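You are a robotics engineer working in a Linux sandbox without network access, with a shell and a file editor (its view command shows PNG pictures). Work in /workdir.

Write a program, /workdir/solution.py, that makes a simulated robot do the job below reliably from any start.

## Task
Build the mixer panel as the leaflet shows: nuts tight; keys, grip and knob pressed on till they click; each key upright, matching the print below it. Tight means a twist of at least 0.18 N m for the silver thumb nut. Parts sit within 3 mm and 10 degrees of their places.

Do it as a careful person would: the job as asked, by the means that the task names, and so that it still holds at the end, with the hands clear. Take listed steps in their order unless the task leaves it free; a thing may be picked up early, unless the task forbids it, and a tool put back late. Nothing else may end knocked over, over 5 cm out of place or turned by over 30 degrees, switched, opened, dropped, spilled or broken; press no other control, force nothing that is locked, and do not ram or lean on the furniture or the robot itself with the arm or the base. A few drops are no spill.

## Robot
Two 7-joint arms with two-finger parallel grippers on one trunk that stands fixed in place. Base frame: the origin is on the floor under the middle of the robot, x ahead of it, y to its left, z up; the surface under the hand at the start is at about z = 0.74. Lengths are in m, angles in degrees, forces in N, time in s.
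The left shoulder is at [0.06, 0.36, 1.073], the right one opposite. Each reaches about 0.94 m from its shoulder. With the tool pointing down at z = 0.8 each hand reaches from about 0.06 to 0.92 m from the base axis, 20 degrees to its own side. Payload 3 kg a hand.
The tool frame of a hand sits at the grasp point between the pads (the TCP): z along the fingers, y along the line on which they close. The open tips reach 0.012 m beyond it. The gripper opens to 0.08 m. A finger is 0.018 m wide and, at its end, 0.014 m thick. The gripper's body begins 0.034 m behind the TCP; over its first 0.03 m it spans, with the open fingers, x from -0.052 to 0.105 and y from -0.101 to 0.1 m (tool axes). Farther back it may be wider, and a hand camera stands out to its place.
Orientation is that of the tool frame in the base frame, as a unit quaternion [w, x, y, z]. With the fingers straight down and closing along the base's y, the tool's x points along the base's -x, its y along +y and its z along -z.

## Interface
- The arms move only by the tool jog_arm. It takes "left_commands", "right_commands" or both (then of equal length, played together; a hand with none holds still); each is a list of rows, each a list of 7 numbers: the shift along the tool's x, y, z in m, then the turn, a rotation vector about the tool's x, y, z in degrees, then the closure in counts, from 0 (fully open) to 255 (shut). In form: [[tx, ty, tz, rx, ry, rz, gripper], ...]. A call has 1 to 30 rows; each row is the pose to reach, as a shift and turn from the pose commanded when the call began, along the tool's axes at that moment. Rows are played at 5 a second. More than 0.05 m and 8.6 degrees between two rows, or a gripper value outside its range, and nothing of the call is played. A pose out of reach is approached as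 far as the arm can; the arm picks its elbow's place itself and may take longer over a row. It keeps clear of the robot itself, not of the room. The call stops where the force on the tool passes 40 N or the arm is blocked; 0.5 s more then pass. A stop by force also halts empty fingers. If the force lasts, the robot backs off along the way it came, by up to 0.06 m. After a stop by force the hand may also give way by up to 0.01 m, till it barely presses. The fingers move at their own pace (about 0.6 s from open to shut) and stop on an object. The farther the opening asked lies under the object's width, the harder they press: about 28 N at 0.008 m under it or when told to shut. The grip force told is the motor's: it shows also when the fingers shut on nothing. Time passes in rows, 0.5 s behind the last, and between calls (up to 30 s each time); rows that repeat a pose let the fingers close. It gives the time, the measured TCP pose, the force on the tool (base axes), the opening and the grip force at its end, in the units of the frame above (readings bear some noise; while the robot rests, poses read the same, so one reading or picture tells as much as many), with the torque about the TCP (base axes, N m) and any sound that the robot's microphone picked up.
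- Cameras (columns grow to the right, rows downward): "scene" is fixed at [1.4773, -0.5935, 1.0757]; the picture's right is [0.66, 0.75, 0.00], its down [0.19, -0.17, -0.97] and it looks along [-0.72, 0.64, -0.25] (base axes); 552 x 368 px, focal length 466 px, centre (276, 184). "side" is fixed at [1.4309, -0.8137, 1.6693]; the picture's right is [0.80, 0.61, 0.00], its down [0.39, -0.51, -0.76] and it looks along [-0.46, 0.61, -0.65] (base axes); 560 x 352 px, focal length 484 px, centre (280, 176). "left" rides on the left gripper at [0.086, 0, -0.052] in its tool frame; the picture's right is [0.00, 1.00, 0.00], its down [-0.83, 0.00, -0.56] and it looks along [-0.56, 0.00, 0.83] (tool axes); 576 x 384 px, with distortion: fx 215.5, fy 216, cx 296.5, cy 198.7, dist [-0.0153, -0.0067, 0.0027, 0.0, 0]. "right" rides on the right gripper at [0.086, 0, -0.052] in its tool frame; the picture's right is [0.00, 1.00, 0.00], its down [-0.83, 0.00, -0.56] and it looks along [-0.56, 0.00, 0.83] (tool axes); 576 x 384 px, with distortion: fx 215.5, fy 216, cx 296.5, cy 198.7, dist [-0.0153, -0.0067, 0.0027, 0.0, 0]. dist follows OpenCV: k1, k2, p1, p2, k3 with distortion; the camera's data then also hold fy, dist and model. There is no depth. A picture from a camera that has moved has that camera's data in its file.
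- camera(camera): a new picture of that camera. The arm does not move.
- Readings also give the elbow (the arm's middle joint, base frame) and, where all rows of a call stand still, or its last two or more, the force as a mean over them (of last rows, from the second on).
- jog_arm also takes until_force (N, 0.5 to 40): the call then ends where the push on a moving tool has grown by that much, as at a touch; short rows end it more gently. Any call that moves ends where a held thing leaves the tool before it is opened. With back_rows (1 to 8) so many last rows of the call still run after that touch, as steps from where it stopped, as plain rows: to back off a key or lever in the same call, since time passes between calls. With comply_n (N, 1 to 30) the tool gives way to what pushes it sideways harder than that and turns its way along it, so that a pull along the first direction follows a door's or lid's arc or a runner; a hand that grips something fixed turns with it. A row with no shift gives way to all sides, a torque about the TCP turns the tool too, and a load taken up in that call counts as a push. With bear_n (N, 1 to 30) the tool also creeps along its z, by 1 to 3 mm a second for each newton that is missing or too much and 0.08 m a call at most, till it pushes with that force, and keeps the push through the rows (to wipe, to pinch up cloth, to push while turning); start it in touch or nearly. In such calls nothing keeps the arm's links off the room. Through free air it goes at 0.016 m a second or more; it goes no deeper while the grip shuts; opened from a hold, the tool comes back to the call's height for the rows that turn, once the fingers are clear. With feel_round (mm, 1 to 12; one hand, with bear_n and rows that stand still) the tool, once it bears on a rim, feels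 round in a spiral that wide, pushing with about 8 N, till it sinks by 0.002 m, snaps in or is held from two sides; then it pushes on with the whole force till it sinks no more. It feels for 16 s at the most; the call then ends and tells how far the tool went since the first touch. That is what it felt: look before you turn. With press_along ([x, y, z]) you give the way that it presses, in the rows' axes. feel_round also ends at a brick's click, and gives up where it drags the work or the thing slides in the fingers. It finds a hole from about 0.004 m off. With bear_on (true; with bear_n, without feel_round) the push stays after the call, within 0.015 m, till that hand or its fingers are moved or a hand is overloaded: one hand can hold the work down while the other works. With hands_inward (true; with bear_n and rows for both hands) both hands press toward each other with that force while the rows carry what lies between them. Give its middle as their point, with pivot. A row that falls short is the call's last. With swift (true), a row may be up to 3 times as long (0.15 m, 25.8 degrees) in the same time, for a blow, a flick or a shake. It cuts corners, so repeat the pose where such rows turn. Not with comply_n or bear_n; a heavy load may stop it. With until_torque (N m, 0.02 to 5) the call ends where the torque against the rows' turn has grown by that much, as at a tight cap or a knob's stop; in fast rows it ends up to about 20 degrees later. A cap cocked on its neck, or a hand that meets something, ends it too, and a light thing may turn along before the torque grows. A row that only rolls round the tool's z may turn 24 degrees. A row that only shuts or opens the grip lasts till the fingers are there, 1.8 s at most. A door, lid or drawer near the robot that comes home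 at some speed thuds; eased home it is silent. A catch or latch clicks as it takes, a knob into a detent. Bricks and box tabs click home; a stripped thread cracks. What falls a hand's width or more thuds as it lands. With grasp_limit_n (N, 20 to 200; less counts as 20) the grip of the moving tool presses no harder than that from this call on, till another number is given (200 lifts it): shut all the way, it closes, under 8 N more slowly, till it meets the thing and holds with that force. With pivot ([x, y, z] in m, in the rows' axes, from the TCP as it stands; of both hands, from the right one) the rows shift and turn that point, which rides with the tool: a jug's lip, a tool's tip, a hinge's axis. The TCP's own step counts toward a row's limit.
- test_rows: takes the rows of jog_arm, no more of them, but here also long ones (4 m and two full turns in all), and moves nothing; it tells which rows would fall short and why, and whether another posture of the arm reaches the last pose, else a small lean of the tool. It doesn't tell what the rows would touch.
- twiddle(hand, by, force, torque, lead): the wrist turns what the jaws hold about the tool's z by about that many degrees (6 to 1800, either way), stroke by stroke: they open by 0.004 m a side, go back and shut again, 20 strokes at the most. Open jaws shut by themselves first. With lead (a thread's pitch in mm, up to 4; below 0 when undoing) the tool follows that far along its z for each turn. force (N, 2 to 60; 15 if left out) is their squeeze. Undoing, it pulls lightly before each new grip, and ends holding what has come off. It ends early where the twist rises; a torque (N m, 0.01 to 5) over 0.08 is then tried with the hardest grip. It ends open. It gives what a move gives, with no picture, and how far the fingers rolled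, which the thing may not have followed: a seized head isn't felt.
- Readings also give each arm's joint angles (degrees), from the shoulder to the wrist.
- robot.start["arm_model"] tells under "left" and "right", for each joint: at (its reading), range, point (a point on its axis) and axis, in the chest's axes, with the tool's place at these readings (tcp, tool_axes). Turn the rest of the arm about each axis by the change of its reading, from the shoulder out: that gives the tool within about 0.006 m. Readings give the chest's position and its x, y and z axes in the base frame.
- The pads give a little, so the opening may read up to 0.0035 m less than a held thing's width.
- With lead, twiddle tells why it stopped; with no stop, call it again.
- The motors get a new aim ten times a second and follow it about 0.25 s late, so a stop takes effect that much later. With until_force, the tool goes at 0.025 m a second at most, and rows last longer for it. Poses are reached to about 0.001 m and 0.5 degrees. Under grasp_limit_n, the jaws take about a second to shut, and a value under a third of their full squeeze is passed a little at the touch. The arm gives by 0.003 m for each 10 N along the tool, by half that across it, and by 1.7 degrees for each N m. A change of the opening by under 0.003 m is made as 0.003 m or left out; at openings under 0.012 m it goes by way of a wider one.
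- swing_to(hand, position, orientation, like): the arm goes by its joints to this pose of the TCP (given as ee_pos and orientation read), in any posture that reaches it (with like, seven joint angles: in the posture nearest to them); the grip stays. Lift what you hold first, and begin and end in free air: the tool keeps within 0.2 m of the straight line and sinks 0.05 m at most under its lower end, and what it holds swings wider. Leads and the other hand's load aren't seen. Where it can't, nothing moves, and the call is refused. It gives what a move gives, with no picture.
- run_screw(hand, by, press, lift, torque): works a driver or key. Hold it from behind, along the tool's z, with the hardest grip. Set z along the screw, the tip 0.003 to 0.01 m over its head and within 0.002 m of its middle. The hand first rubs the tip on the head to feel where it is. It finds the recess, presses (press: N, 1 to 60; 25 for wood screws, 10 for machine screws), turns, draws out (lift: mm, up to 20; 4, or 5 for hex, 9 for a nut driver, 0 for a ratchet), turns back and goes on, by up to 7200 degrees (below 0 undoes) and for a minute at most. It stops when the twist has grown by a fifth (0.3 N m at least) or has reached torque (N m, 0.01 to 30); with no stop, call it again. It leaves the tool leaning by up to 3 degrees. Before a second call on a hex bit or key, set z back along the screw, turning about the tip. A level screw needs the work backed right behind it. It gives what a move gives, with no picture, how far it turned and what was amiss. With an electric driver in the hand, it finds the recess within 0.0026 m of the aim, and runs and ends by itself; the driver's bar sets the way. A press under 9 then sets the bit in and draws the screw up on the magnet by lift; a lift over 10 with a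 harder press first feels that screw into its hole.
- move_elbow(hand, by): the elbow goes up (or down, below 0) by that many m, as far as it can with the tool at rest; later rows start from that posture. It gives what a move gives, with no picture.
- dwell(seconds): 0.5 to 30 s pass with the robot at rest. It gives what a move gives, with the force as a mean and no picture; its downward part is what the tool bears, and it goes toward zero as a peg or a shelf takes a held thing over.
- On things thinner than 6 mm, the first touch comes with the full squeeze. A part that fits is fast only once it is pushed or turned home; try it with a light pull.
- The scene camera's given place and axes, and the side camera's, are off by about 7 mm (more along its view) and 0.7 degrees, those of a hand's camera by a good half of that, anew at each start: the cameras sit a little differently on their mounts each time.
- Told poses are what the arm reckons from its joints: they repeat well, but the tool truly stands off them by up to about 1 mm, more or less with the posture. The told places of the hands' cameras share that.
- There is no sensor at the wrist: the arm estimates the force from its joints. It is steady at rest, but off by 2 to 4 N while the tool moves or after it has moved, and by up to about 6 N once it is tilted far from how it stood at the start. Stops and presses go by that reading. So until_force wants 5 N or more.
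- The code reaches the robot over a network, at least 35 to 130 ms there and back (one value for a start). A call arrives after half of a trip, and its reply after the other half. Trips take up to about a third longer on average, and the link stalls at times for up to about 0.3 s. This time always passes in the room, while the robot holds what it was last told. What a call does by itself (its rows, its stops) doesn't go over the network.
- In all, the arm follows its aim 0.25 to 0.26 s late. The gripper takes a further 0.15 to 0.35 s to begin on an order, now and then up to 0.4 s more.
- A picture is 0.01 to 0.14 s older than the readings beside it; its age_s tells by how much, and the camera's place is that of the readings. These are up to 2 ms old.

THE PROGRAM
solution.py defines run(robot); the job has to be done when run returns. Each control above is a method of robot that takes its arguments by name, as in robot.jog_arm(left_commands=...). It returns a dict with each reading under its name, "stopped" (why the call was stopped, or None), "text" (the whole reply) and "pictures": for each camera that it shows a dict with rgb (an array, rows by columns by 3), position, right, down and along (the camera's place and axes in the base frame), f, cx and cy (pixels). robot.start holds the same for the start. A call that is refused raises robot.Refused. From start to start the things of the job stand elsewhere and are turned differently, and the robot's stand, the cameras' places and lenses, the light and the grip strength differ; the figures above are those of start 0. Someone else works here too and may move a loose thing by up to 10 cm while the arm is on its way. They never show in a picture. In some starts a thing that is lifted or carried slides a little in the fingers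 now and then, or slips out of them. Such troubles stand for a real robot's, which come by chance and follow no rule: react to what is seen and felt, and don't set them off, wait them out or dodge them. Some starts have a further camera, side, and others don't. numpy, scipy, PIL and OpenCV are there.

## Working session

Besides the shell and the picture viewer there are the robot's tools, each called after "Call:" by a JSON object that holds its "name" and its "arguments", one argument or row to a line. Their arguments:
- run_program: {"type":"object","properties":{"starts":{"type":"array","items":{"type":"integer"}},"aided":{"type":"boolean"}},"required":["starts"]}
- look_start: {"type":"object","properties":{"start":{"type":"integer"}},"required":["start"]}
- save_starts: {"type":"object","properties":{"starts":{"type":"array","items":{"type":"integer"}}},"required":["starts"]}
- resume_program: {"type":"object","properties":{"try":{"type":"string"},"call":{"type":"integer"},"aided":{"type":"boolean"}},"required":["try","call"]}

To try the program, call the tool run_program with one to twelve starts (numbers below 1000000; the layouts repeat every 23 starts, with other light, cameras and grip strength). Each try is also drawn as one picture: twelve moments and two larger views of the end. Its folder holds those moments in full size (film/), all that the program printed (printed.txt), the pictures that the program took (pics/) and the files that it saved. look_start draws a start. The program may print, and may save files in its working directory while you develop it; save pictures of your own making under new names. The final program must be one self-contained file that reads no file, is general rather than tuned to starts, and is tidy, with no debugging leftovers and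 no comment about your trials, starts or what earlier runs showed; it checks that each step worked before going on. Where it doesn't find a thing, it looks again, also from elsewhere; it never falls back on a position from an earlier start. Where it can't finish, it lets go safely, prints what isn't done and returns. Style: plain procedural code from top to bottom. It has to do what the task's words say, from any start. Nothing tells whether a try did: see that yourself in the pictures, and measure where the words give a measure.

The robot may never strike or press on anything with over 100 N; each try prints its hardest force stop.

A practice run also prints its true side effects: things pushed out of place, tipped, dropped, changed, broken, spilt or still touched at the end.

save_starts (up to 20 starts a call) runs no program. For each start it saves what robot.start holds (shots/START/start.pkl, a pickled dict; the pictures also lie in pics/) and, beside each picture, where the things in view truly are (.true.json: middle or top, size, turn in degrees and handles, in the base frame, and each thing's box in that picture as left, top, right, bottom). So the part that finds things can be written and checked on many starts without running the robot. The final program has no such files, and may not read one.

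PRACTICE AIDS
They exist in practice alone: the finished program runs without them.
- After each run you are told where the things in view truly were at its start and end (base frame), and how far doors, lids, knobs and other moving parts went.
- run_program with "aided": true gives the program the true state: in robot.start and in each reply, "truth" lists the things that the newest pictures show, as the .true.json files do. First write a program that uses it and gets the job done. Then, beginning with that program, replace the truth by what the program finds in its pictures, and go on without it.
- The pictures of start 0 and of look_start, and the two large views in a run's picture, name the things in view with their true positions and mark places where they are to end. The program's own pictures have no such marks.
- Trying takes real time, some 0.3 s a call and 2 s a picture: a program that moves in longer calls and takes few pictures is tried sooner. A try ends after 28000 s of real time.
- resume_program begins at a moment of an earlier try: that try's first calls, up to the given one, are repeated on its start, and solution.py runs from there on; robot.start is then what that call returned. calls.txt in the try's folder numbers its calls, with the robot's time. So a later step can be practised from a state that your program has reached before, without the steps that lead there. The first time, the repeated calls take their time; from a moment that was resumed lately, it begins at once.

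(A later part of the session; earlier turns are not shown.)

```bash
cd /workdir && cat src/g_robot.py src/j_carry.py
```

```text
# ---------------------------------------------------------------- moving and looking

WIDE_OPEN = 0.08


def note(reply):
    robot_state["readings"].update({name: value for name, value in reply.items() if name != "pictures"})
    robot_state["clicks"] += any(sound in str(reply.get("heard")) for sound in ("snap", "click"))
    return reply


def reading(hand, name):
    return np.array(robot_state["readings"][f"{hand}_{name}"], float)


def tcp(hand):
    w, x, y, z = reading(hand, "orientation")
    return pose_of(reading(hand, "ee_pos"), Rotation.from_quat([x, y, z, w]).as_matrix())


def connect(robot):
    robot_state.clear()
    world.clear()
    world.update({"parts": [], "shunned": [], "fixture margin": 0.005})
    robot_state.update(robot=robot, readings={}, clicks=0)
    note(robot.start)
    for hand in HANDS:
        robot_state[hand] = {"aim": tcp(hand), "jaws": WIDE_OPEN, "correction": None, "mounts": [], "load": None}


def play(hand, poses, jaws=None, **options):
    """Lead the tool through poses that lie a row apart. Gives the last reply."""
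    arm = robot_state[hand]
    arm["jaws"] = arm["jaws"] if jaws is None else jaws
    closure = int(round(255 * (1 - np.clip(arm["jaws"] / WIDE_OPEN, 0, 1))))
    for first in range(0, len(poses), 30):
        steps = [difference(arm["aim"], pose) for pose in poses[first:first + 30]]
        rows = [[*map(float, step[:3]), *map(float, np.degrees(step[3:])), closure] for step in steps]
        reply = note(robot_state["robot"].jog_arm(**{f"{hand}_commands": rows}, **options))
        arm["aim"] = poses[first:first + 30][-1]
        distance, angle = gap(arm["aim"], tcp(hand))
        if reply["stopped"] or "bear_n" in options or distance > 0.008 or angle > 4:
            arm["aim"] = tcp(hand)
            break
    return reply


def line(start, goal, step=0.02):
    """Poses along a short straight way."""
    distance, angle = gap(start, goal)
    count = int(max(distance / step, angle / 6)) + 1
    return [nudged(start, difference(start, goal) * k / count) for k in range(1, count + 1)]


def slide(hand, goal, step=0.02, jaws=None, **options):
    return play(hand, line(robot_state[hand]["aim"], goal, step) + [goal], jaws, **options)


def set_jaws(hand, opening):
    """Open or shut the jaws. Gives the opening that they reach."""
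    play(hand, [robot_state[hand]["aim"]] * 3, opening)
    return float(reading(hand, "opening"))


def settle(hand, goal):
    """Take out what the tool stands off a pose that it was sent to."""
    arm = robot_state[hand]
    for _ in range(2):
        distance, angle = gap(tcp(hand), goal)
        if distance < 0.0005 and angle < 0.4 or distance > 0.01:
            break
        slide(hand, arm["aim"] @ inverse(tcp(hand)) @ goal)
    arm["aim"] = goal


def raise_elbow(hand):
    """Bring the elbow back up where it has drifted far to the side, or at all where the arm is close to a fixture."""
    arm, robot = posture(hand, tcp(hand)), robot_state["robot"]
    if arm is None:
        return
    room = least_distance(arm["limbs"] - 0.03 * UP, boxes_of(fixture_rows()), arm["radius"])
    try:
        if np.linalg.norm(arm["elbow"] - reading(hand, "elbow")) > 0.07:
            note(robot.move_elbow(hand=hand, by=float(max(0.01, arm["elbow"][2] - reading(hand, "elbow")[2]))))
        if room < 0.03 and np.linalg.norm(arm["elbow"] - reading(hand, "elbow")) > max(0.008, room):
            joints, (x, y, z, w) = reading(hand, "joint angles"), Rotation.from_matrix(robot_state[hand]["aim"][:3, :3]).as_quat()
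            note(robot.swing_to(hand=hand, position=robot_state[hand]["aim"][:3, 3].tolist(), orientation=np.array([w, x, y, z]).tolist(),
                                like=np.array([arm["turn"], joints[1], 0, joints[3], *arm["wrist"]]).tolist()))
    except robot.Refused:
        pass


def unwind(hand, angle):
    """Roll the tool till the wrist's last joint is back at this angle."""
    start, swing = robot_state[hand]["aim"], SIDE[hand] * (angle - reading(hand, "joint angles")[6])
    count = int(abs(swing) / 8) + 1
    if posture(hand, start) is None or abs(swing) > 150:
        play(hand, [start @ pose_of(np.zeros(3), turn("z", -swing * min(1, k / count))) for k in range(1, count + 2)])


def resting_pose(hand):
    return tool_pose([0.5, 0.5 * SIDE[hand], 1.1], 15 * SIDE[hand])


def shun(hand, tool):
    """Note a pose that did not work, so that the next try at this step goes another way."""
    world["shunned"].append((hand, tool))


def is_shunned(hand, tool):
    return any(hand == which and np.linalg.norm((tool - pose)[:2, 3]) < 0.012 and abs((tool - pose)[2, 3]) < 0.04
               and gap(tool, pose)[1] < 25 for which, pose in world["shunned"])


def travel(hand, goal, jaws=None, make_room=True):
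    """Bring the tool to a pose by a clear way; the other arm steps aside first."""
    other = HANDS[1 - HANDS.index(hand)]
    if make_room and gap(robot_state[other]["aim"], resting_pose(other))[0] > 0.02:
        travel(other, resting_pose(other), make_room=False)
    arm = robot_state[hand]
    for _ in range(3):
        opening = max(float(reading(hand, "opening")), arm["jaws"] if jaws is None else jaws)
        poses = route(hand, arm["aim"], goal, opening, obstacles(), arm["load"])
        if poses is None:
            shun(hand, goal)
            raise NoWay(f"the {hand} hand finds no clear way")
        reply = play(hand, poses or [goal], jaws)
        if reply["stopped"] and (arm["load"] is not None or "force" in reply["stopped"]):
            if "force" in reply["stopped"]:
                shun(hand, goal)
            raise Trouble(f"the {hand} hand was stopped on its way: {reply['stopped']}")
        if gap(tcp(hand), goal)[0] < 0.008 and gap(tcp(hand), goal)[1] < 4:
            raise_elbow(hand)
            return
        raise_elbow(hand)
    shun(hand, goal)
    raise Trouble(f"the {hand} hand does not get to its place")


def look(hand):
    """A view of this hand's camera."""
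    arm = robot_state[hand]
    picture = robot_state["robot"].camera(camera=hand)["pictures"][hand]
    arm["mounts"].append(difference(NOMINAL_MOUNT, inverse(tcp(hand)) @ told_camera(picture)))
    arm["view"] = view_of(hand, picture, float(reading(hand, "opening")))
    return arm["view"]


def view_of(hand, picture, opening=WIDE_OPEN):
    arm = robot_state[hand]
    return make_view(picture, hand, opening, arm["correction"], nudged(NOMINAL_MOUNT, np.median(arm["mounts"], 0)))


def look_from(hand, pose, jaws=WIDE_OPEN):
    travel(hand, pose, jaws)
    return look(hand)


def in_picture(hand, tool, points):
    """The share of points that the camera would see above the fingers."""
    camera = tool @ NOMINAL_MOUNT
    column, row = project(robot_state[hand]["view"], points, camera).T
    ahead = (points - camera[:3, 3]) @ camera[:3, 2] > 0.02
    return float(np.mean(ahead & (column > 15) & (column < 560) & (row > 10) & (row < 250)))


def vantage_points(hand, target, distances):
    """Tool poses from which the camera sees a place, each with the slant of that sight and the arm's strain."""
    boxes, poses = obstacles(), []
    for yaw, ahead, pitch, distance in itertools.product(range(0, 360, 20), (6, 22, 38), (-18, 0, 18, 35), distances):
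        ray = np.sin(np.radians(ahead - pitch)) * heading(yaw) - np.cos(np.radians(ahead - pitch)) * UP
        tool = tool_pose(np.zeros(3), yaw, pitch)
        tool[:3, 3] = target - distance * ray - tool[:3, :3] @ CAMERA_PLACE
        if clearance(hand, tool, WIDE_OPEN, boxes) > 0.012 and not is_shunned(hand, tool):
            poses.append((tool, abs(ahead - pitch), posture(hand, tool)["strain"] + abs(pitch) / 60))
    return poses


def effort(hand, tool, start=None):
    """How far the hand has to go and turn."""
    start = robot_state[hand]["aim"] if start is None else start
    return gap(start, tool)[0] / 0.2 + abs(unwound(hand, tool) - unwound(hand, start)) / 45 \
        + np.linalg.norm(start[:3, 2] - tool[:3, 2])


# ---------------------------------------------------------------- planning to carry a part

PITCHES = (0, -11, 11, -20, 22, 34, 45)
JAW_PLAY = {"source": 0.011, "target": 0.006}    # how much wider than a part the jaws open to take it and to let it go
TIP_HOLDS = ((0, 0), (0.003, 0), (0.006, 0), (0.005, 0.006), (0.0035, 0.0138))   # how much shallower, how far short of the middle
WIDTHS = {**dict.fromkeys(KEYS, 2 * KEY_HALF), "nut": 2 * NUT_RADIUS, "stray": 2 * NUT_RADIUS, "knob": 2 * KNOB_RADIUS,
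          "grip": 2 * BAR_HALF}


def holds(kind, pose, awkward=False):
    """The ways to hold a part: the tool's pose in the part's frame, the width between the pads, and a cost.

    The awkward ones are many, and they cant the tool or use its very tips; they serve to get a small part out of
    a tight or a far place. A key that is taken by its corners needs a deep hold, or it squirts out.
    """
    def hold(point, yaw, pitch, cant=0, depth=0.006):
        return tool_pose(point, yaw, pitch) @ pose_of(np.zeros(3), turn("x", cant)) @ pose_of([0, 0, -depth])
    if kind in PIECES and not is_upright(pose):
        rolled = pose_of(np.zeros(3), turn("x", roll_of(pose)))
        point = apply(rolled, [0, 0, BAR_HEIGHT]) if kind == "grip" else middle_of(kind, rolled)
        sides = [(point, yaw, WIDTHS[kind], 0) for yaw in (90, -90)]
        if kind == "grip":
            sides += [(middle_of(kind, rolled), yaw, BAR_HEIGHT + BAR_RADIUS, 2) for yaw in (0, 180)]
        elif awkward:
            sides = [(point, yaw, np.ptp(apply(rolled, np.vstack(PIECES[kind])) @ heading(yaw + 90)), abs(wrap(yaw, 90)) / 8)
                     for yaw in range(0, 360, 15)]
        return [(inverse(rolled) @ hold(point, yaw, pitch, cant, 0.0085 + 0.0002 * abs(cant)), width, cost + abs(pitch) / 30)
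                for point, yaw, width, cost in sides for pitch in (-26, -22, -11, 0, 11, 22, 34, 42, 47, 52)
                for cant in ((-6, 0, 6) if awkward else (0,))]
    if kind == "board":
        sides = [((*HANDLES[kind], 0.013), yaw, 0.024, 0) for yaw in (90, -90)]
    elif kind == "plate":
        sides = [((*HANDLES[kind], 0.013), yaw, 0.024, 0) for yaw in (0, 180)]
    elif kind == "grip":
        sides = [((0, 0, BAR_HEIGHT - 0.002), yaw, 2 * BAR_HALF if yaw % 180 else 2 * BAR_RADIUS, 0.5 * (yaw % 180 == 0))
                 for yaw in (0, 90, 180, 270)]
    elif kind in KEYS:
        sides = [((0, 0, 0.012), yaw, 2 * KEY_HALF * np.abs(heading(yaw)).sum(), 2 * (yaw % 90 > 0) + abs(wrap(yaw, 90)) / 15)
                 for yaw in np.arange(0, 360, 7.5 if awkward else 15) if awkward or yaw % 90 != 45]
    else:
        sides = [((0, 0, 0.011 if kind == "stray" else 0.013), yaw, WIDTHS[kind], 0) for yaw in ((0, 7.5) if awkward else (0,))]
    leans = [(pitch, 0, 0.006, 0) for pitch in PITCHES]
    if awkward:
        leans = [(pitch, cant, 0.006 + 0.00015 * abs(cant) + shallow, short) for pitch in range(-24, 53, 6) for cant in (-10, 0, 10)
                 for shallow, short in TIP_HOLDS[:1 if pitch <= 30 else 5 if kind in KEYS else 3]]
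    found = [(hold(point + short * heading(yaw), yaw, pitch, cant, depth), width,
              cost + abs(pitch) / 15 + abs(cant) / 5 + (depth + 2 * short - 0.006) * 500, depth + short < 0.0095)
             for pitch, cant, depth, short in leans for point, yaw, width, cost in sides if not short or abs(wrap(yaw, 90)) < 10]
    return [(tool, width, cost) for tool, width, cost, deep in found if deep or kind not in KEYS or abs(wrap(yaw_of(tool), 90)) < 10]


def ways_to_hold(kind, pose, fitting=False, awkward=False):
    """Each hold with each hand. For fitting, the fingers point about down and lie flat on a key.

    An awkward way may have the hand stand aside with the jaws wide open; as they shut, they bring the part to their middle.
    """
    own = boxes_of([box_row(np.eye(4), block, 0.001) for block in BLOCKS.get(kind, [])])
    return [{"hand": hand, "hold": hold, "width": width, "cost": cost + 3 * abs(side),
             "rough": awkward or kind in KEYS and width > WIDTHS[kind] + 0.003,
             "aside": side * (WIDE_OPEN - JAW_PLAY["source"] - width) / 2} for hold, width, cost in holds(kind, pose, awkward)
            if not (fitting and (tilt_of(hold) > 23 or cost >= 3))
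            and least_distance(apply(hold, np.vstack([fingers_at(width + JAW_PLAY["source"]), PALM])), own) > 0
            for side in ((0, -1, 1) if awkward and kind != "stray" and cost < 10 and abs((pose @ hold)[2, 1]) < 0.02 else (0,))
            for hand in HANDS]


def grasp_at(way, end):
    """The tool's pose in the part's frame and the jaws' opening at one end of a carry, "source" or "target"."""
    aside = way["aside"] * (end == "source")
    return way["hold"] @ pose_of([0, aside, 0]), way["width"] + 2 * abs(aside) + JAW_PLAY[end]


def twins(kind, pose, step=15):
    """The poses of a part that can't be told from this one, or that serve as well."""
    if is_lying(pose) or kind in BLOCKS or kind in KEYS and is_upright(pose):
        return [pose]
    return [pose @ flat_pose(0, 0, yaw, 0) for yaw in range(0, 360, 90 if kind in KEYS else 180 if kind == "grip" else step)]


def easiest(hand, poses, hold, opening, boxes):
    """Of these poses of a part, the one at which the hand holds it best, and the cost; None if it can't."""
    arms = [(posture(hand, pose @ hold), pose) for pose in poses if not is_shunned(hand, pose @ hold)]
    costs = [(arm["strain"] + abs(arm["roll"]) / 200, pose) for arm, pose in arms if arm]
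    for cost, pose in sorted(costs, key=lambda entry: entry[0]):
        room = clearance(hand, pose @ hold, opening, boxes)
        if room > 0.0005 and all(clearance(hand, raised(pose @ hold, up), opening, boxes) > 0.0005 for up in (0.02, 0.05)):
            return pose, cost + 0.002 / min(room, 0.006)
    return None


def workable(part, ways, end, poses, keep=None):
    """The ways that work with one of these poses as their end; the easiest first."""
    boxes, found = obstacles(part), []
    for way in sorted(ways, key=lambda way: way["cost"]):
        if keep and len(found) >= keep and way["cost"] > found[keep - 1]["cost"]:
            break
        best = easiest(way["hand"], poses, *grasp_at(way, end), boxes)
        if best:
            found = sorted(found + [{**way, end: best[0], "cost": way["cost"] + best[1]}], key=lambda way: way["cost"])
    return found


def best_way(part, ways, end, poses):
    return next(iter(workable(part, ways, end, poses, 1)), None)


def plan_carry(part, pose, targets, fitting=False):
    """The best way to take a part from a pose to one of the targets; None if no hand can do both."""
    taking = workable(part, ways_to_hold(part["kind"], pose, fitting), "source", twins(part["kind"], pose))
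    return best_way(part, taking, "target", targets)


# ---------------------------------------------------------------- taking and putting down

def shape_points(kind):
    """Points all over a part's underside and flanks."""
    if kind in PIECES:
        return np.vstack([piece[::max(1, len(piece) // 16)] for piece in PIECES[kind]])
    half = np.array(HALF_SIZE[kind])
    return lattice((*-half, 0), (*half, 0.002), 0.016)


def take(part, plan):
    """Look at the part once more, grip it as planned and lift it a little."""
    hand, width, kind, (hold, opening) = plan["hand"], plan["width"], part["kind"], grasp_at(plan, "source")
    if kind != "stray":
        if kind in PIECES and panel_picture() is None:
            inspect_panel(near=plan["source"] @ hold)
        inspect(part, [hand], plan["source"] @ hold)
    source = min(twins(kind, part["pose"], 2), key=lambda pose: gap(pose, plan["source"])[1])
    tool, others = source @ hold, obstacles(part)
    if gap(source, plan["source"])[0] > 0.02 or gap(source, plan["source"])[1] > 20 or clearance(hand, tool, opening, others) < -0.001:
        raise Trouble(f"the {part['name']} lies otherwise than planned")
    if clearance(hand, tool, opening + 0.009, others) > 0.002 and kind != "board":
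        opening = min(WIDE_OPEN, opening + 0.009)
    travel(hand, raised(tool, 0.03), opening)
    if slide(hand, tool, 0.005, until_force=14)["stopped"]:
        shun(hand, tool)
        raise Moved(f"something is in the way at the {part['name']}")
    settle(hand, tool)
    narrowest = KEY_TOP if kind in KEYS or kind == "stray" or plan["rough"] else width
    if not narrowest - 0.005 < set_jaws(hand, narrowest - 0.012) < width + 0.003:
        set_jaws(hand, opening)
        part["exact"] = False
        raise Moved(f"the {part['name']} is not between the fingers")
    part.update(held=hand, pose=source, in_hand=shifted(inverse(tcp(hand)) @ source, [0, plan["aside"], 0]), width=width)
    robot_state[hand]["load"] = apply(part["in_hand"], shape_points(kind))
    slide(hand, raised(tool, 0.03), 0.01)
    check_held(part)


def is_held(part):
    hand = part["held"]
    return reading(hand, "opening") > robot_state[hand]["jaws"] + 0.004


def check_held(part):
    if not is_held(part):
        raise Moved(f"the {part['name']} has left the fingers")


def let_go(part, wider=0.0):
    """Open the jaws and draw the hand up and away."""
    hand = part["held"]
    part.update(held=None, pose=tcp(hand) @ part["in_hand"])
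    robot_state[hand]["load"] = None
    set_jaws(hand, part["width"] + JAW_PLAY["target"] + wider)
    slide(hand, raised(robot_state[hand]["aim"], 0.035), 0.012)


def lower(hand, goal, beyond=0.002, force=8):
    """Go straight down to a pose, slowly at the end, till a touch. Gives how far above that pose the tool stands."""
    start, slow = robot_state[hand]["aim"], raised(goal, 0.005)
    poses = (line(start, slow, 0.005) if start[2, 3] > slow[2, 3] else []) + line(slow, raised(goal, -beyond), 0.002)
    play(hand, poses + poses[-1:], until_force=force)
    return float(tcp(hand)[2, 3] - goal[2, 3])


def bear_down(hand, force, width=None):
    """Bear straight down for a while; with a width in mm, feel round for the hole first."""
    start = robot_state[hand]["aim"]
    feeling = {} if width is None else {"feel_round": width}
    play(hand, [start] * 8, bear_n=force, press_along=[float(value) for value in -start[2, :3]], **feeling)


def put_down(part, target):
    """Bring a held part to a pose on the table and let it go. One that was rolled has to be looked at anew."""
    hand, kind, tool, roll = part["held"], part["kind"], target @ inverse(part["in_hand"]), roll_of(part["pose"])
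    travel(hand, raised(tool, 0.025))
    lower(hand, tool, 0.0005)
    check_held(part)
    let_go(part, 0.004)
    if kind in PIECES:
        part.update(pose=resting(kind, *place_of(part)[:2], axis_yaw(part["pose"]), roll), exact=roll == roll_of(target))
    elif not is_askew(target):
        part["pose"] = flat_pose(*part["pose"][:2, 3], yaw_of(part["pose"]))


def carry_to_table(part, plan):
    take(part, plan)
    put_down(part, plan["target"])
    if plan["rough"]:
        part["exact"] = False
```

```bash
cd /workdir && sed -n 1,250p src/k_shift.py
```

```text
# ---------------------------------------------------------------- making room

UPRIGHT_REACH = 0.775   # how far from its shoulder a hand works with the fingers straight down


def footprint_row(kind, pose, margin=0.0):
    return box_row(pose, (0, 0, *HALF_SIZE[kind], 0.05), margin)


def solid_rows(part):
    """The boxes that a large part has to stay clear of when it slides."""
    return boxes_of(fixture_rows(), [footprint_row(other["kind"], other["pose"]) for other in world["parts"]
                                     if other["kind"] in BLOCKS and other is not part and not other["fitted"]])


def in_the_way(zone):
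    """The loose small parts that lie in a zone of boxes."""
    return [part for part in loose_parts()
            if distances(place_of(part)[None], zone).min() < (0.026 if part["kind"] == "grip" else 0.015)]


def free_spots(part, zone, prices):
    """Places on the table with room round them, outside a zone; the cheapest first."""
    spots = np.stack([MAP_X, MAP_Y, np.full_like(MAP_X, TABLE)], -1)[::3, ::3].reshape(-1, 3)
    reach = np.min([stretch(hand, spots) for hand in HANDS], 0)
    spots = spots[(cell_values(world["inland"], spots) > 0.04) & (reach < 0.84) & (reach > 0.3) & (spots[:, 0] > 0.3)]
    room = distances(spots, np.vstack([obstacles(part), zone])).min(1) - (0.012 if part["kind"] == "grip" else 0)
    spots, room = spots[room > 0.022], room[room > 0.022]
    cramped = (0.07 - distances(spots, boxes_of(fixture_rows())).min(1, initial=1)).clip(0)
    chosen = []
    for spot in spots[np.argsort(prices(spots) + (0.045 - room).clip(0) * 25 + 15 * cramped)]:
        if all(np.linalg.norm(spot - other) > 0.028 for other in chosen):
            chosen.append(spot)
            yield spot


def set_aside(part, zone, prices, then=None, roll=None):
    """Move a small part to a free spot; then(pose) tells whether what is to follow can be done from there."""
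    kind, pose = part["kind"], part["pose"]
    taking = workable(part, ways_to_hold(kind, pose), "source", twins(kind, pose), 16 if roll is None else None)
    if not taking and then is None and roll is None:
        ways = [way for way in ways_to_hold(kind, pose, awkward=True) if way["cost"] < 12 or world["fixture margin"] < 0]
        taking = workable(part, ways, "source", twins(kind, pose), 6)
    roll = roll_of(pose) if roll is None else roll
    for spot in itertools.islice(free_spots(part, zone, prices), 25 if taking else 0):
        targets = [resting(kind, *spot[:2], yaw, roll) for yaw in range(0, 360, 15)]
        for _ in range(1 if kind in ("nut", "knob") and roll == 0 else 8):
            plan = best_way(part, taking, "target", targets)
            if plan is None:
                break
            if then is None or then(plan["target"]):
                carry_to_table(part, plan)
                return True
            targets = [target for target in targets if gap(target, plan["target"])[1] > 25]
    return False


def prices_near(place, hands=None):
    """Prices of spots: low near a place, and where one hand works easily, or else each of the given hands."""
    def prices(spots):
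        shortfalls = {hand: (0.04 - cell_values(work_margin(hand), spots)).clip(0) for hand in HANDS}
        if hands is None:
            return np.linalg.norm(spots - place, axis=1) + 3 * np.minimum(*shortfalls.values())
        return 0.2 * np.linalg.norm(spots - place, axis=1) + sum(8 * shortfalls[hand] for hand in hands)
    return prices


def clear_out(zone, reserved):
    """Move the small parts that lie in a zone to spots outside the reserved one."""
    while in_the_way(zone):
        for part in sorted(in_the_way(zone), key=lambda p: min(effort(h, tool_pose(place_of(p), 0)) for h in HANDS)):
            if not confirm(part) or set_aside(part, np.vstack([zone, reserved]), prices_near(place_of(part))):
                break
        else:
            if not make_room_round(in_the_way(zone)[0], np.vstack([zone, reserved])):
                raise NoWay("a small part can't be moved out of the way")


def make_room_round(part, zone):
    """Move a neighbour away from a small part that no hand can take. Tells whether there was one to move."""
    place = place_of(part)
    around = boxes_of(zone, [box_row(flat_pose(*place[:2], 0), (0, 0, 0.04, 0.04, 0.02), 0)])
    for other in sorted(loose_parts(), key=lambda other: np.linalg.norm(place_of(other) - place))[1:]:
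        if np.linalg.norm(place_of(other) - place) < 0.06 and (not confirm(other) or set_aside(other, around, prices_near(place))):
            return True
    return False


# ---------------------------------------------------------------- sliding the chassis into reach

SLIDING_RADIUS = 0.135  # the lever of the table's friction against turning
STROKE_STEP = 0.02


def placed(states, points):
    """Points of the chassis, for states of x, y and yaw in radians."""
    cos, sin = np.cos(states[:, 2:]), np.sin(states[:, 2:])
    x, y = np.array(points)[:, :2].T
    return np.stack([states[:, :1] + cos * x - sin * y, states[:, 1:2] + sin * x + cos * y], -1)


def local_places(states, points):
    """Where places on the table lie in the chassis' frame, for each state."""
    cos, sin = np.cos(states[:, 2:]), np.sin(states[:, 2:])
    x, y = np.moveaxis(points - states[:, None, :2], -1, 0)
    return np.stack([cos * x + sin * y, cos * y - sin * x], -1)


def room_map(boxes):
    """Per cell, the distance to these boxes at the table's level."""
    cells = np.stack([MAP_X, MAP_Y, np.full_like(MAP_X, TABLE)], -1).reshape(-1, 3)
    return np.min([distances(cells, np.array([box]))[:, 0] for box in boxes] + [np.full(len(cells), 1.0)], 0).reshape(MAP_X.shape)


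def work_margin(hand):
    """Per cell, by how much the hand can work there with the fingers straight down; below 0 where it can't."""
    if hand not in world["margins"]:
        fixtures, cells = boxes_of(fixture_rows()), np.stack([MAP_X, MAP_Y], -1)
        coarse = np.full(MAP_X[::5, ::5].shape, 0.05, np.float32)
        for cell in map(tuple, np.argwhere(stretch(hand, cells[::5, ::5]) < UPRIGHT_REACH + 0.03)):
            place = np.append(cells[::5, ::5][cell], TABLE + 0.04)
            arm = posture(hand, tool_pose(place, bearing(hand, place)))
            if arm is not None:
                coarse[cell] = least_distance(arm["limbs"], fixtures, arm["radius"])
        world["margins"][hand] = np.min([ndimage.map_coordinates(coarse, np.indices(MAP_X.shape) / 5, order=1, mode="nearest") - 0.01,
                                        UPRIGHT_REACH - stretch(hand, cells), stretch(hand, cells) - 0.3, MAP_X - 0.27,
                                        room_map(fixtures) - 0.068], 0)
    return world["margins"][hand]


def common_ground():
    """Places on the table where one hand can pass a small part to the other."""
    both = (np.minimum(*map(work_margin, HANDS)) > 0.004) & (world["inland"] > 0.04)
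    return np.c_[MAP_X[both], MAP_Y[both], np.full(both.sum(), TABLE)]


def work_left():
    """The places on the panel where something is still to be done."""
    done = [part["name"] for part in small_parts() if part["fitted"]]
    return [stud for stud in STUDS if not (nut_on(stud) or {}).get("tight")] \
        + [place for name, place in PLACES.items() if name not in done]


def margin_of(states):
    """By how much the work left lies where the hands can do it, and the chassis leaves common ground free."""
    margin = cell_values(np.maximum(*map(work_margin, HANDS)), placed(states, work_left())).min(1)
    if len(common_ground()):
        ends = cv2.convexHull(common_ground()[:, :2].astype(np.float32))[:, 0]
        margin = np.minimum(margin, (np.abs(local_places(states, ends)) - HALF_SIZE["chassis"]).max((1, 2)) - 0.04)
    return margin


def drawbacks(states, least):
    """What it costs, in strokes, to go on with the chassis standing so; infinite where the next work can't be done.

    For the board and the plate alone it may stand where it has to be moved on from. It should not bar their
    way, nor stand beyond the hand on whose side they lie.
    """
    margin = margin_of(states)
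    costs = np.where(margin > least, 60 * (0.015 - margin).clip(0), 9 if flats_left() else np.inf)
    for part in flats_left():
        place = apply(part["pose"], [*HANDLES[part["kind"]], 0])
        own = [hand for hand in HANDS if cell_values(work_margin(hand), place) > 0.02] \
            or [min(HANDS, key=lambda hand: stretch(hand, place))]
        reached = {hand: cell_values(work_margin(hand), placed(states, [HANDLES[part["kind"]]])[:, 0]) > least for hand in HANDS}
        costs += np.where(np.any([reached[hand] for hand in own], 0), 0, np.where(reached["left"] | reached["right"], 3, np.inf))
        crossed = np.vstack([apply(pose, outline(0, 0, *HALF_SIZE[part["kind"]], 0, 0.05)[:, :3]) for pose in corridor(part)])
        barring = np.abs(local_places(states[costs < np.inf], crossed[:, :2])) - HALF_SIZE["chassis"] < 0.005 + least
        costs[costs < np.inf] += 12 * barring.all(-1).any(1)
    return costs


def spread(states):
    """States as points whose distance tells how far the studs have to go."""
    return np.c_[states[:, :2], 0.14 * np.cos(states[:, 2]), 0.14 * np.sin(states[:, 2])]


def dragged(states, studs, pulls):
    """The states after these studs are pulled a short way: the chassis trails like a sledge on a rope."""
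    for _ in range(2):
        cos, sin = np.cos(states[:, 2]), np.sin(states[:, 2])
        lever = np.c_[cos * studs[:, 0] - sin * studs[:, 1], sin * studs[:, 0] + cos * studs[:, 1]]
        yaw = states[:, 2] + (lever[:, 0] * pulls[:, 1] - lever[:, 1] * pulls[:, 0]) / 2 / (SLIDING_RADIUS ** 2 + (lever ** 2).sum(1))
        cos, sin = np.cos(yaw), np.sin(yaw)
        states = np.c_[states[:, :2] + lever + pulls / 2
                       - np.c_[cos * studs[:, 0] - sin * studs[:, 1], sin * studs[:, 0] + cos * studs[:, 1]], yaw]
    return states


def plan_strokes(chassis, banned):
    """Pulls on the studs that bring the chassis into reach: for each the stud and the poses on the way."""
    start = np.array([[*chassis["pose"][:2, 3], np.radians(yaw_of(chassis["pose"]))]])
    best = (drawbacks(start, -0.004)[0] - 1, [])
    if best[0] < 1:
        return []
    fixtures = room_map(fixture_rows())
    rim = outline(0, 0, *HALF_SIZE["chassis"], 0, 0.04)[:, :2].tolist() + (np.sign(STUDS) * HALF_SIZE["chassis"]).tolist()
    room = np.minimum(room_map(solid_rows(chassis)), world["inland"])
    needed = np.minimum(0.02, cell_values(room, placed(start, rim))[0] - 0.004)
    goals = np.stack(np.meshgrid(np.arange(0.3, 0.85, 0.01), np.arange(-0.5, 0.5, 0.02), np.radians(range(0, 360, 6))), -1)
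    goals = goals.reshape(-1, 3)[cell_values(room, placed(goals.reshape(-1, 3), rim)).min(1) > 0.02]
    goals = KDTree(np.c_[spread(goals), drawbacks(goals, 0.002).clip(0, 300) / 35])
    small = np.array([place_of(part)[:2] for part in loose_parts()]).reshape(-1, 2)
    moves = np.array([(*stud, *(STROKE_STEP * heading(angle)[:2])) for stud in STUDS for angle in range(0, 360, 20)])
    beam, paths, costs, touched = start, [[]], np.zeros(1), np.zeros((1, len(small)), bool)
    for depth in range(9):
        parent, move = (index.ravel() for index in np.indices((len(beam), len(moves))))
        states, cost, swept, ends = beam[parent], costs[parent] + 1, touched[parent], []
        first = placed(states, STUDS)[np.arange(len(move)), move // 18]
        for count in range(1, 13):
            states = dragged(states, moves[move, :2], moves[move, 2:])
            stud = first + count * moves[move, 2:]
            reach = np.min([np.maximum(stretch(hand, first), stretch(hand, stud)) for hand in HANDS], 0)
            good = (cell_values(room, placed(states, rim)) > needed).all(1) & (reach < 0.835) & (stud[:, 0] > 0.25) \
                & (np.minimum(cell_values(fixtures, stud), cell_values(fixtures, first)) > 0.045)
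            if depth == 0:
                good &= ~np.isin(move, banned)
            swept = swept | (np.abs(local_places(states, small)) - HALF_SIZE["chassis"] < 0.035).all(-1)
            parent, move, states, cost, swept, first, reach = (
                column[good] for column in (parent, move, states, cost, swept, first, reach))
            ends.append((parent, move, np.full(len(move), count), states, cost + 0.04 * count + 8 * (reach - 0.78).clip(0), swept))
        parent, move, count, states, cost, swept = (np.concatenate(column) for column in zip(*ends))
        if not len(states):
            break
        total = cost + 0.8 * swept.sum(1) + drawbacks(states, 0.002)
        if total.min() < best[0]:
            k = np.argmin(total)
            best = (total[k], paths[parent[k]] + [(move[k], count[k])])
        if cost.min() + 1 + 0.8 * swept[np.argmin(total)].sum() > best[0]:
            break
        order = np.argsort(cost + 0.4 * swept.sum(1) + 35 * goals.query(np.c_[spread(states), np.zeros(len(states))])[0])
        keep = order[np.sort(np.unique((states[order] / [0.02, 0.02, 0.08]).round(), axis=0, return_index=True)[1])[:200]]
        beam, costs, touched = states[keep], cost[keep], swept[keep]
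        paths = [paths[parent[k]] + [(move[k], count[k])] for k in keep]
    if best[0] == np.inf:
        raise NoWay("the chassis can't be brought into reach")
    strokes, state = [], start
    for move, count in best[1]:
        poses = [flat_pose(*state[0, :2], np.degrees(state[0, 2]))]
        for _ in range(count):
            state = dragged(state, moves[[move], :2], moves[[move], 2:])
            poses.append(flat_pose(*state[0, :2], np.degrees(state[0, 2])))
        strokes.append((move, moves[move, :2], poses))
    return strokes


def hook_for(stud, yaw, pitch, way):
    """How to pull a stud: the tool's pose, taken from the stud's foot, and the jaws' openings for coming and for pulling.
```

```bash
cd /workdir && cat src/d_small.py | sed -n 1,110p; cat edit.py
```

```text
# ---------------------------------------------------------------- the small parts

COUNTS = {"nut": 4, "red": 4, "green": 4, "yellow": 1, "white": 1, "knob": 1, "grip": 1}
KEYS = ("red", "green", "yellow", "white")
LOOKALIKES = {"nut": ("nut", "white"), "white": ("nut", "white"), "grip": ("grip", "nut")}
KEY_HALF, KEY_TOP = 0.009, 0.016
NUT_RADIUS, NUT_TOP = 0.013, 0.017
KNOB_RADIUS, KNOB_TOP = 0.01, 0.02
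BAR_HALF, BAR_RADIUS, BAR_HEIGHT = 0.022, 0.008, 0.02


def barrel(radius, low, high):
    return np.vstack([circle(0, 0, radius, z, 20)[:, :3] for z in (low, high)])


# The convex pieces of each kind, standing as on the panel. A stray is any part that has fallen on the panel.
PIECES = {**{kind: [corners((-KEY_HALF, -KEY_HALF, 0), (KEY_HALF, KEY_HALF, KEY_TOP))] for kind in KEYS},
          "nut": [barrel(NUT_RADIUS, 0.006, NUT_TOP), barrel(0.007, 0, 0.006)],
          "knob": [barrel(KNOB_RADIUS, 0, KNOB_TOP)], "stray": [barrel(NUT_RADIUS, 0, KEY_TOP)],
          "grip": [barrel(BAR_RADIUS, -BAR_HALF, BAR_HALF)[:, [2, 0, 1]] + [0, 0, BAR_HEIGHT],
                   corners((-0.009, -0.0075, 0), (0.009, 0.0075, BAR_HEIGHT))]}
# How a part can lie on the table, as its roll about its own x; for each, the roll at which to let it go to right it.
ROLLS = {**dict.fromkeys(KEYS + ("knob",), {0: 0, 90: 22, 180: 112}),
         "nut": {0: 0, 45: 0, 90: 22, 180: 107}, "grip": {0: 0, 90: 10}}


def roll_of(pose):
    return round(np.degrees(np.arccos(np.clip(pose[2, 2], -1, 1))))


def is_upright(pose):
    return roll_of(pose) < 25


def is_lying(pose):
    return 25 <= roll_of(pose) < 155


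def outline_of(kind, pose):
    """The pieces of a part that stand out in a picture. The flanks of a standing nut mirror the table."""
    if kind != "nut" or is_lying(pose):
        return PIECES[kind]
    head, collar = PIECES[kind]
    return [head[20:]] if is_upright(pose) else [np.vstack([head[:20], collar[:20]])]


def likeness(view, kind):
    """Per pixel, from 0 to 1, how much it looks like a part of this kind. A lying nut may mirror the table."""
    red, green, light = np.moveaxis(view["tint"], -1, 0)

    def ramp(values, low, high):
        return np.clip((values - low) / (high - low), 0, 1)
    pale = ramp(red, 0.85, 0.7) * ramp(np.abs(green - 0.45 * red), 0.16, 0.1)
    neutral = ramp(red, 0.08, 0.26) * pale
    if kind == "lying nut":
        return ramp(cv2.GaussianBlur(red.clip(-0.1, 0.1), (0, 0), 1.5), 0.025, 0.07) * pale
    if kind == "red":
        return ramp(red - 1.5 * green, 0.25, 0.75)
    if kind == "green":
        return ramp(green - 0.5 * red, 0.1, 0.36) * ramp(red, 0.95, 0.75)
    if kind == "yellow":
        return ramp(red, 0.55, 1.05) * ramp(green - 0.45 * red, 0.0, 0.15)
    if kind == "knob":
        return ramp(-red, 0.1, 0.4)
    if kind == "grip":
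        return np.maximum(neutral * ramp(light, 0.25, 0.1), ramp(light, -0.85, -1.15) * ramp(red, -0.3, -0.15))
    return neutral * ramp(light, -0.55, -0.25)


def drawn(view, pieces, pose, pixels, grow=0.0):
    """How far these pixels lie in the picture of a body, from 0 to 1."""
    depth = np.full(len(pixels), -np.inf)
    for piece in pieces:
        hull = cv2.convexHull(project(view, apply(pose, piece)).astype(np.float32), returnPoints=False)[:, 0]
        ends = project(view, apply(pose, piece[hull]))
        inward = unit(np.roll(ends, -1, 0) - ends) @ [[0, 1], [-1, 0]]
        depth = np.maximum(depth, (pixels @ inward.T - (ends * inward).sum(1)).min(1))
    return np.clip(0.5 + (depth + grow) / 2.5, 0, 1)


def filled(alike, near, convex):
    """The likeness of the largest patch nearby alone, with its legend or hole filled in."""
    labels, count = ndimage.label(cv2.morphologyEx((near & (alike > 0.5)).astype(np.uint8), cv2.MORPH_CLOSE, np.ones((3, 3))))
    if not count:
        return alike
    patch = (labels == 1 + np.argmax(np.bincount(labels.ravel())[1:])).astype(np.uint8)
    if convex:
        cv2.fillConvexPoly(patch, cv2.convexHull(cv2.findNonZero(patch)), 1)
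    patch = ndimage.binary_fill_holes(patch).astype(np.uint8)
    return np.maximum(alike * cv2.dilate(patch, np.ones((5, 5))), cv2.erode(patch, np.ones((3, 3))))


def fit_outline(view, kind, pose, free=True):
    """Slide and turn a part on its level till it covers its picture. Gives the pose and the overlap, 0 to 1."""
    looks = "lying nut" if kind == "nut" and is_lying(pose) else kind
    if looks not in view["likeness"]:
        view["likeness"][looks] = likeness(view, looks)
    pieces, middle, shares = outline_of(kind, pose), pose_of(middle_of(kind, pose)), np.zeros(3)

    def moved(x, y, yaw):
        return middle @ flat_pose(0.005 * x * free, 0.005 * y * free, 29 * yaw * free, 0) @ inverse(middle) @ pose
    for margin in (8, 4) if free else (6,):
        near = np.any([silhouette(view, apply(moved(*shares), piece), margin) for piece in pieces], 0)
        rows, columns = np.nonzero(near & (view["free"] > 0))
        if len(rows) < 30:
            return pose, 0.0
        pixels, seen = np.c_[columns, rows].astype(float), filled(view["likeness"][looks], near, len(pieces) == 1)[rows, columns]
        fit = least_squares(lambda v: np.r_[drawn(view, pieces, moved(*v[1:]), pixels, v[0]) - seen, 2 * v[0], 0.3 * v[1:]],
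def sub(path, old, new, count=1):
    path=f'src/{path}.py'; s=open(path).read(); assert old in s, (path, old[:60]); open(path,'w').write(s.replace(old,new) if count==0 else s.replace(old,new,count))
def cut(path, start, end, new):
    path=f'src/{path}.py'; s=open(path).read(); a=s.index(start); b=s.index(end,a) if end else len(s); open(path,'w').write(s[:a]+new+s[b:])
```

```bash
cd /workdir && sed -n 250,480p src/k_shift.py; cat src/l_fit.py
```

```text
    """How to pull a stud: the tool's pose, taken from the stud's foot, and the jaws' openings for coming and for pulling.

    The stud lies loosely between the jaws, since a pinched one jams. Where it would slip out along the pads, the
    jaws push it with their sides instead. Gives None if the way suits neither.
    """
    radius, top, floor = (NUT_RADIUS, HOME["nut"] + NUT_TOP, 0.035) if nut_on(stud) else \
        (0.003, STUD_TOP, 0.0325 if part_named("plate")["fitted"] else WALL_TOP + 0.003)
    tool, along_pads = tool_pose(np.zeros(3), yaw, pitch), way @ heading(yaw)
    ahead = heading(yaw) * (1 if along_pads > 0 else -1)
    sides = apply(tool, [(x, 0, z) for x in (-0.009, 0.009) for z in np.arange(0.012, -0.02, -0.001)])
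    tool = raised(tool, floor - sides[:, 2].min())
    beside = sides[sides[:, 2] + tool[2, 3] < top] @ ahead
    if abs(along_pads) < 0.4:
        return shifted(tool, -beside.mean() * ahead), 2 * radius + 0.018, 2 * radius + 0.007
    if abs(along_pads) > 0.9:
        return shifted(tool, -(beside.max() + radius + 0.0045) * ahead), radius, radius
    return None


def stud_grip(stud, poses):
    """A hand, its poses and its jaws' openings for pulling a stud along; None if no hand can."""
    moving = [part for part in world["parts"] if part["fitted"] or part["kind"] == "chassis"]
    own = [boxes_of(*(part_rows({**part, "pose": pose @ inverse(panel()) @ part["pose"]}) for part in moving)) for pose in poses]
    others, places, choices = obstacles(*moving), [apply(pose, [*stud, 0]) for pose in poses], []
    way = unit(places[-1] - places[0])
    for hand, yaw, pitch in itertools.product(HANDS, range(0, 360, 10), (0, -15, 20, 32)):
        hook = hook_for(stud, yaw, pitch, way)
        tools = [shifted(hook[0], place) for place in places] if hook else []
        arms = [posture(hand, tool) for tool in tools[:1] + tools[-1:]]
        if hook and all(arms) and abs(arms[0]["roll"] - arms[1]["roll"]) < 120 and not is_shunned(hand, tools[0]):
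            skew = abs(way @ heading(yaw)) ** 2
            choices.append((max(arm["strain"] for arm in arms) + abs(pitch) / 20 + effort(hand, tools[0]) / 4
                            + min(8 * skew, 9 - 8 * skew), hand, tools, *hook[1:]))
    for _, hand, tools, wide, narrow in sorted(choices, key=lambda choice: choice[0]):
        if all(clearance(hand, tool, wide, rows) > -0.0005 and clearance(hand, tool, wide, others) > 0.004
               for tool, rows in zip(tools, own)):
            return hand, tools, wide, narrow
    return None


def corridor(part):
    """The poses through which the board or the plate may have to come closer."""
    hand = min(HANDS, key=lambda hand: stretch(hand, place_of(part)))
    way = max(0.0, stretch(hand, apply(part["pose"], [*HANDLES[part["kind"]], 0])) - 0.77)
    return [shifted(part["pose"], -share * way * heading(bearing(hand, place_of(part)))) for share in (0, 0.5, 1)]


def corridors():
    return boxes_of([footprint_row(part["kind"], pose) for part in flats_left() for pose in corridor(part)])


def wedged(pose, parts=None):
    """The small parts that would lie in a narrow gap between a fixture and the chassis at this pose."""
    return [part for part in parts or loose_parts()
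            if distances(place_of(part)[None], boxes_of(fixture_rows())).min(initial=1) < 0.05
            and distances(place_of(part)[None], boxes_of([footprint_row("chassis", pose)])).min() < 0.09]


def pull_stud(stud, poses, hand, tools, wide, narrow):
    """Draw the chassis through these poses by a stud, and look how far it has come."""
    first, way = apply(panel(), [*stud, 0]), (tools[-1] - tools[0])[:3, 3]
    start = shifted(tools[0], first - apply(poses[0], [*stud, 0]))
    travel(hand, raised(start, 0.03), wide)
    if lower(hand, start, 0, 12) > 0.004:
        shun(hand, start)
        raise Moved("something is in the way at the chassis' stud")
    set_jaws(hand, narrow)
    stroke = line(start, shifted(tools[-1], 0.005 * unit(way)), 0.008)
    play(hand, line(start, stroke[0], 0.003) + stroke[1:] + stroke[-1:])
    move_panel(poses[np.argmin([gap(tool, tcp(hand))[0] for tool in tools])])
    slide(hand, shifted(robot_state[hand]["aim"], -0.004 * unit(way)), jaws=wide)
    slide(hand, raised(robot_state[hand]["aim"], 0.035))
    inspect_panel([hand])
    if (apply(panel(), [*stud, 0]) - first) @ way < 0.4 * way @ way:
        shun(hand, start)


def bring_chassis():
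    """Slide the chassis, a stud at a time, to where the hands reach what is to be done next."""
    chassis, banned = part_named("chassis"), []
    for _ in range(30):
        strokes = plan_strokes(chassis, banned)
        if not strokes:
            return
        move, stud, poses = strokes[0]
        zone = np.array([footprint_row("chassis", pose, 0.018) for pose in poses[1:]])
        reserved = boxes_of([footprint_row("chassis", pose, 0.025) for stroke in strokes for pose in stroke[2]], corridors())
        for part in wedged(poses[-1]) + wedged(strokes[-1][2][-1]):
            if wedged(poses[-1], [part]) + wedged(strokes[-1][2][-1], [part]) and confirm(part):
                set_aside(part, reserved, prices_near(place_of(part)))
        clear_out(zone, reserved)
        grip = stud_grip(stud, poses)
        if grip is None:
            banned.append(move)
            continue
        inspect_panel(grip[:1], grip[1][0])
        if gap(panel(), poses[0])[0] < 0.006 and gap(panel(), poses[0])[1] < 2:
            pull_stud(stud, poses, *grip)
            banned = []
    raise Trouble("the chassis does not come into reach")


# ---------------------------------------------------------------- bringing the board or the plate into reach

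def rim_of(kind, pose):
    return apply(pose, np.vstack([outline(0, 0, *HALF_SIZE[kind], 0, 0.02)[:, :3],
                                  np.c_[np.sign(STUDS) * HALF_SIZE[kind], np.zeros(4)]]))


def fingertip_drag(part, hand, shift):
    """The tool's pose and opening for pressing both fingertips on bare spots of a flat part; None if there is none."""
    kind, pose = part["kind"], part["pose"]
    uneven = BLOCKS[kind][1:] + ([(*at, 0.007, 0.007, 0) for at in KEY_PLACES.values()] + [(*FADER_PLACE, 0.01, 0.027, 0),
                                 (*KNOB_PLACE, 0.007, 0.007, 0)] if kind == "plate" else [])
    spots = np.array(list(itertools.product(np.arange(-0.13, 0.131, 0.01), np.arange(-0.0675, 0.068, 0.0025), [0.0])))
    outward, choices = bearing(hand, place_of(part)), []
    for yaw, opening in itertools.product(np.arange(0, 360, 15) + yaw_of(pose), (0.08, 0.05, 0.025)):
        arm = (opening / 2 + 0.007) * heading(yaw + 90 - yaw_of(pose))
        bare = np.ones(len(spots), bool)
        for tips in (spots - arm, spots + arm):
            bare &= within(*tips.T[:2], (0, 0, *HALF_SIZE[kind]), -0.007)
            bare &= ~np.any([within(*tips.T[:2], block, 0.013 if block[4] else 0.005) for block in uneven], 0)
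        places = apply(pose, spots[bare])
        lever = np.abs((places - place_of(part)) @ unit(cross(UP, shift))) / (opening / 2 + 0.007)
        facing = np.cos(np.radians(yaw - outward))
        for pitch in (0, -18, 22, 34):
            excess = stretch(hand, places) + 0.2 * facing * np.sin(np.radians(pitch)) - 0.755
            costs = 0.6 * lever + (excess.clip(0) / 0.025) ** 2 + abs(pitch) / 25 + (0.08 - opening) * 15
            choices += [(costs[k], places[k], yaw, pitch, opening) for k in np.argsort(costs)[:3] if excess[k] < 0.05]
    others = obstacles(part)
    for _, place, yaw, pitch, opening in sorted(choices, key=lambda choice: choice[0])[:300]:
        tool = tool_pose(np.zeros(3), yaw, pitch)
        tip = min(apply(tool, [[x, 0, 0.012] for x in (-0.009, 0, 0.009)]), key=lambda point: point[2] + 1e-4 * abs(point[0]))
        tool[:3, 3] = place + 0.002 * UP - (tip if pitch else -0.012 * UP)
        if all(clearance(hand, shifted(tool, share * shift + 0.0035 * UP), opening,
                         np.vstack([others, part_rows({**part, "pose": shifted(pose, share * shift)})])) > 0
               for share in (0, 0.5, 1)) and posture(hand, tool) and posture(hand, raised(tool, 0.04)):
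            return tool, opening
    return None


def drag_closer(part, hand):
    """Press on a flat part with both fingertips and draw it to where the hand reaches its handle."""
    kind, solids = part["kind"], solid_rows(part)
    handle = apply(part["pose"], [*HANDLES[kind], 0])
    needed = np.minimum(0.015, distances(rim_of(kind, part["pose"]), solids).min(1) - 0.003)
    choices = []
    for angle in np.arange(-90, 91, 10) + bearing(hand, handle) + 180:
        for length in np.arange(0.01, 0.4, 0.01):
            rim = rim_of(kind, shifted(part["pose"], length * heading(angle)))
            if (distances(rim, solids).min(1) < needed).any() or cell_values(world["inland"], rim).min() < 0.005:
                break
            left = stretch(hand, handle + length * heading(angle)) - 0.755
            if left < 0 or left < stretch(hand, handle) - 0.785:
                zone = np.array([footprint_row(kind, shifted(part["pose"], way * heading(angle)), 0.008)
                                 for way in np.linspace(0.01, length, 8)])
                choices.append((length + 0.08 * len(in_the_way(zone)) + 8 * max(0.0, left), length * heading(angle), zone))
            if left < 0:
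                break
    for _, shift, zone in sorted(choices, key=lambda choice: choice[0])[:12]:
        if in_the_way(zone):
            clear_out(zone, np.vstack([corridors(), footprint_row("chassis", part_named("chassis")["pose"], 0.01)]))
        press = fingertip_drag(part, hand, shift)
        if press is None:
            continue
        tool, opening = press
        before = part["pose"]
        inspect(part, [hand], tool)
        if gap(before, part["pose"])[0] > 0.005 or gap(before, part["pose"])[1] > 2:
            return
        travel(hand, raised(tool, 0.03), opening)
        if lower(hand, tool, 0.003, 6) < 0.003:
            start = tcp(hand)
            robot_state[hand]["aim"] = start
            play(hand, [start] * 4 + line(start, shifted(start, shift), 0.008), bear_n=12,
                 press_along=[float(value) for value in -start[2, :3]])
            part["pose"] = shifted(part["pose"], (tcp(hand) - start)[:3, 3] * [1, 1, 0])
        slide(hand, raised(tcp(hand), 0.04))
        inspect(part, [hand])
        return
    raise NoWay(f"the {part['name']} can't be drawn closer")


def turn_on_table(part, target):
    """Put a flat part down anew, so that a hand can take it from there to the target."""
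    kind, solids = part["kind"], solid_rows(part)
    handle, choices = apply(part["pose"], [*HANDLES[kind], 0]), []
    ways = [(hand, hold) for hand in HANDS for hold, _, cost in holds(kind, target) if cost < 1]
    first = [(hand, hold) for hand, hold in ways if posture(hand, part["pose"] @ hold)]
    last = [(hand, hold) for hand, hold in ways if posture(hand, target @ hold)]
    for x, y, yaw in itertools.product(np.arange(-0.24, 0.13, 0.03), np.arange(-0.39, 0.4, 0.03), range(0, 360, 15)):
        pose = flat_pose(handle[0] + x, handle[1] + y, yaw) @ pose_of([-HANDLES[kind][0], -HANDLES[kind][1], 0])
        choices.append((np.hypot(x, y) + gap(pose, part["pose"])[1] / 900, pose))
    fitting = []
    for cost, pose in sorted(choices, key=lambda choice: choice[0]):
        rim = rim_of(kind, pose)
        if cell_values(world["inland"], rim).min() > 0.005 and distances(rim, solids).min() > 0.015 \
                and all(any(posture(hand, pose @ hold) for hand, hold in ends) for ends in (first, last)):
            zone = np.array([footprint_row(kind, pose, 0.008)])
            fitting.append((cost + 0.08 * len(in_the_way(zone)), pose, zone))
            if len(fitting) == 150:
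                break
    for _, pose, zone in sorted(fitting, key=lambda choice: choice[0])[:40]:
        if plan_carry(part, part["pose"], [pose]) and plan_carry(part, pose, [target], True):
            clear_out(zone, np.array([footprint_row("chassis", part_named("chassis")["pose"], 0.01)]))
            plan = plan_carry(part, part["pose"], [pose])
            if plan is not None:
                carry_to_table(part, plan)
                return
    raise NoWay(f"no hand can take the {part['name']} to its place")


def plan_flat(part, target):
    """A plan to carry a flat part to the target; the part is drawn closer or turned till there is one."""
    for _ in range(6):
        plan = plan_carry(part, part["pose"], [target], True)
        handle = apply(part["pose"], [*HANDLES[part["kind"]], 0])
        hand = min(HANDS, key=lambda hand: stretch(hand, handle))
        far = stretch(hand, handle) > 0.77 and not is_askew(part["pose"])
        if plan is not None and (plan["cost"] < 4.5 or not far):
            return plan
        if far:
            try:
                drag_closer(part, hand)
            except Trouble:
                if plan is None:
                    raise
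                return plan
        else:
            turn_on_table(part, target)
    raise Trouble(f"the {part['name']} does not come into reach")


# ---------------------------------------------------------------- fitting the board and the plate

SEAT_HEIGHT = {"chassis": 0.0, "board": 0.0183, "plate": 0.0274}
HOVER_HEIGHT = {"board": 0.052, "plate": 0.072}


def measure_in_hand(view, part):
    """Enter how a flat part sits between the fingers."""
    best = None
    for sag in (0, -0.06, 0.06):
        guess = nudged(view["tool"], [0, 0, 0, 0, sag, 0]) @ part["in_hand"]
        pose, share, _ = fit_edges([view], EDGES[part["kind"]], guess, (16, 12, 8, 5, 3, 2, 1.5), range(6))
        if best is None or share > best[1]:
            best = (pose, share)
    if best[1] < 0.4:
        raise Trouble(f"the {part['name']} does not sit right in the hand")
    part["in_hand"] = inverse(view["tool"]) @ best[0]
    robot_state[part["held"]]["load"] = apply(part["in_hand"], shape_points(part["kind"]))


def fit_flat(name):
    """Lower the board or the plate over the studs."""
    part, height = part_named(name), SEAT_HEIGHT[name]
    if not lies_on_panel(part):
        bring_chassis()
    if not part["exact"]:
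        inspect(part)
    plan = plan_flat(part, seat(0, 0, height))
    hand, hover = plan["hand"], HOVER_HEIGHT[name] - height
    if not lies_on_panel(part):
        inspect_panel([hand], plan["target"] @ plan["hold"])
    if gap(seat(0, 0, height), plan["target"])[0] > 0.01:
        raise Moved("the panel is not where it was")
    take(part, plan)
    travel(hand, raised(seat(0, 0, height) @ plan["hold"], hover + 0.008))
    measure_in_hand(look(hand), part)
    tool = seat(0, 0, height) @ inverse(part["in_hand"])
    slide(hand, raised(tool, hover))
    settle(hand, raised(tool, hover))
    lower(hand, tool, 0.002)
    for width in (3, 5):
        if tcp(hand)[2, 3] - tool[2, 3] > 0.003 and is_held(part):
            bear_down(hand, 10, width)
    check_held(part)
    if tcp(hand)[2, 3] - tool[2, 3] > 0.003:
        raise Moved(f"the {name} does not go down over the studs")
    let_go(part)
    part.update(fitted=True, pose=seat(0, 0, height))
    try:
        inspect_panel([hand])
    except Moved:
        part.update(fitted=False, exact=False)
        raise
```

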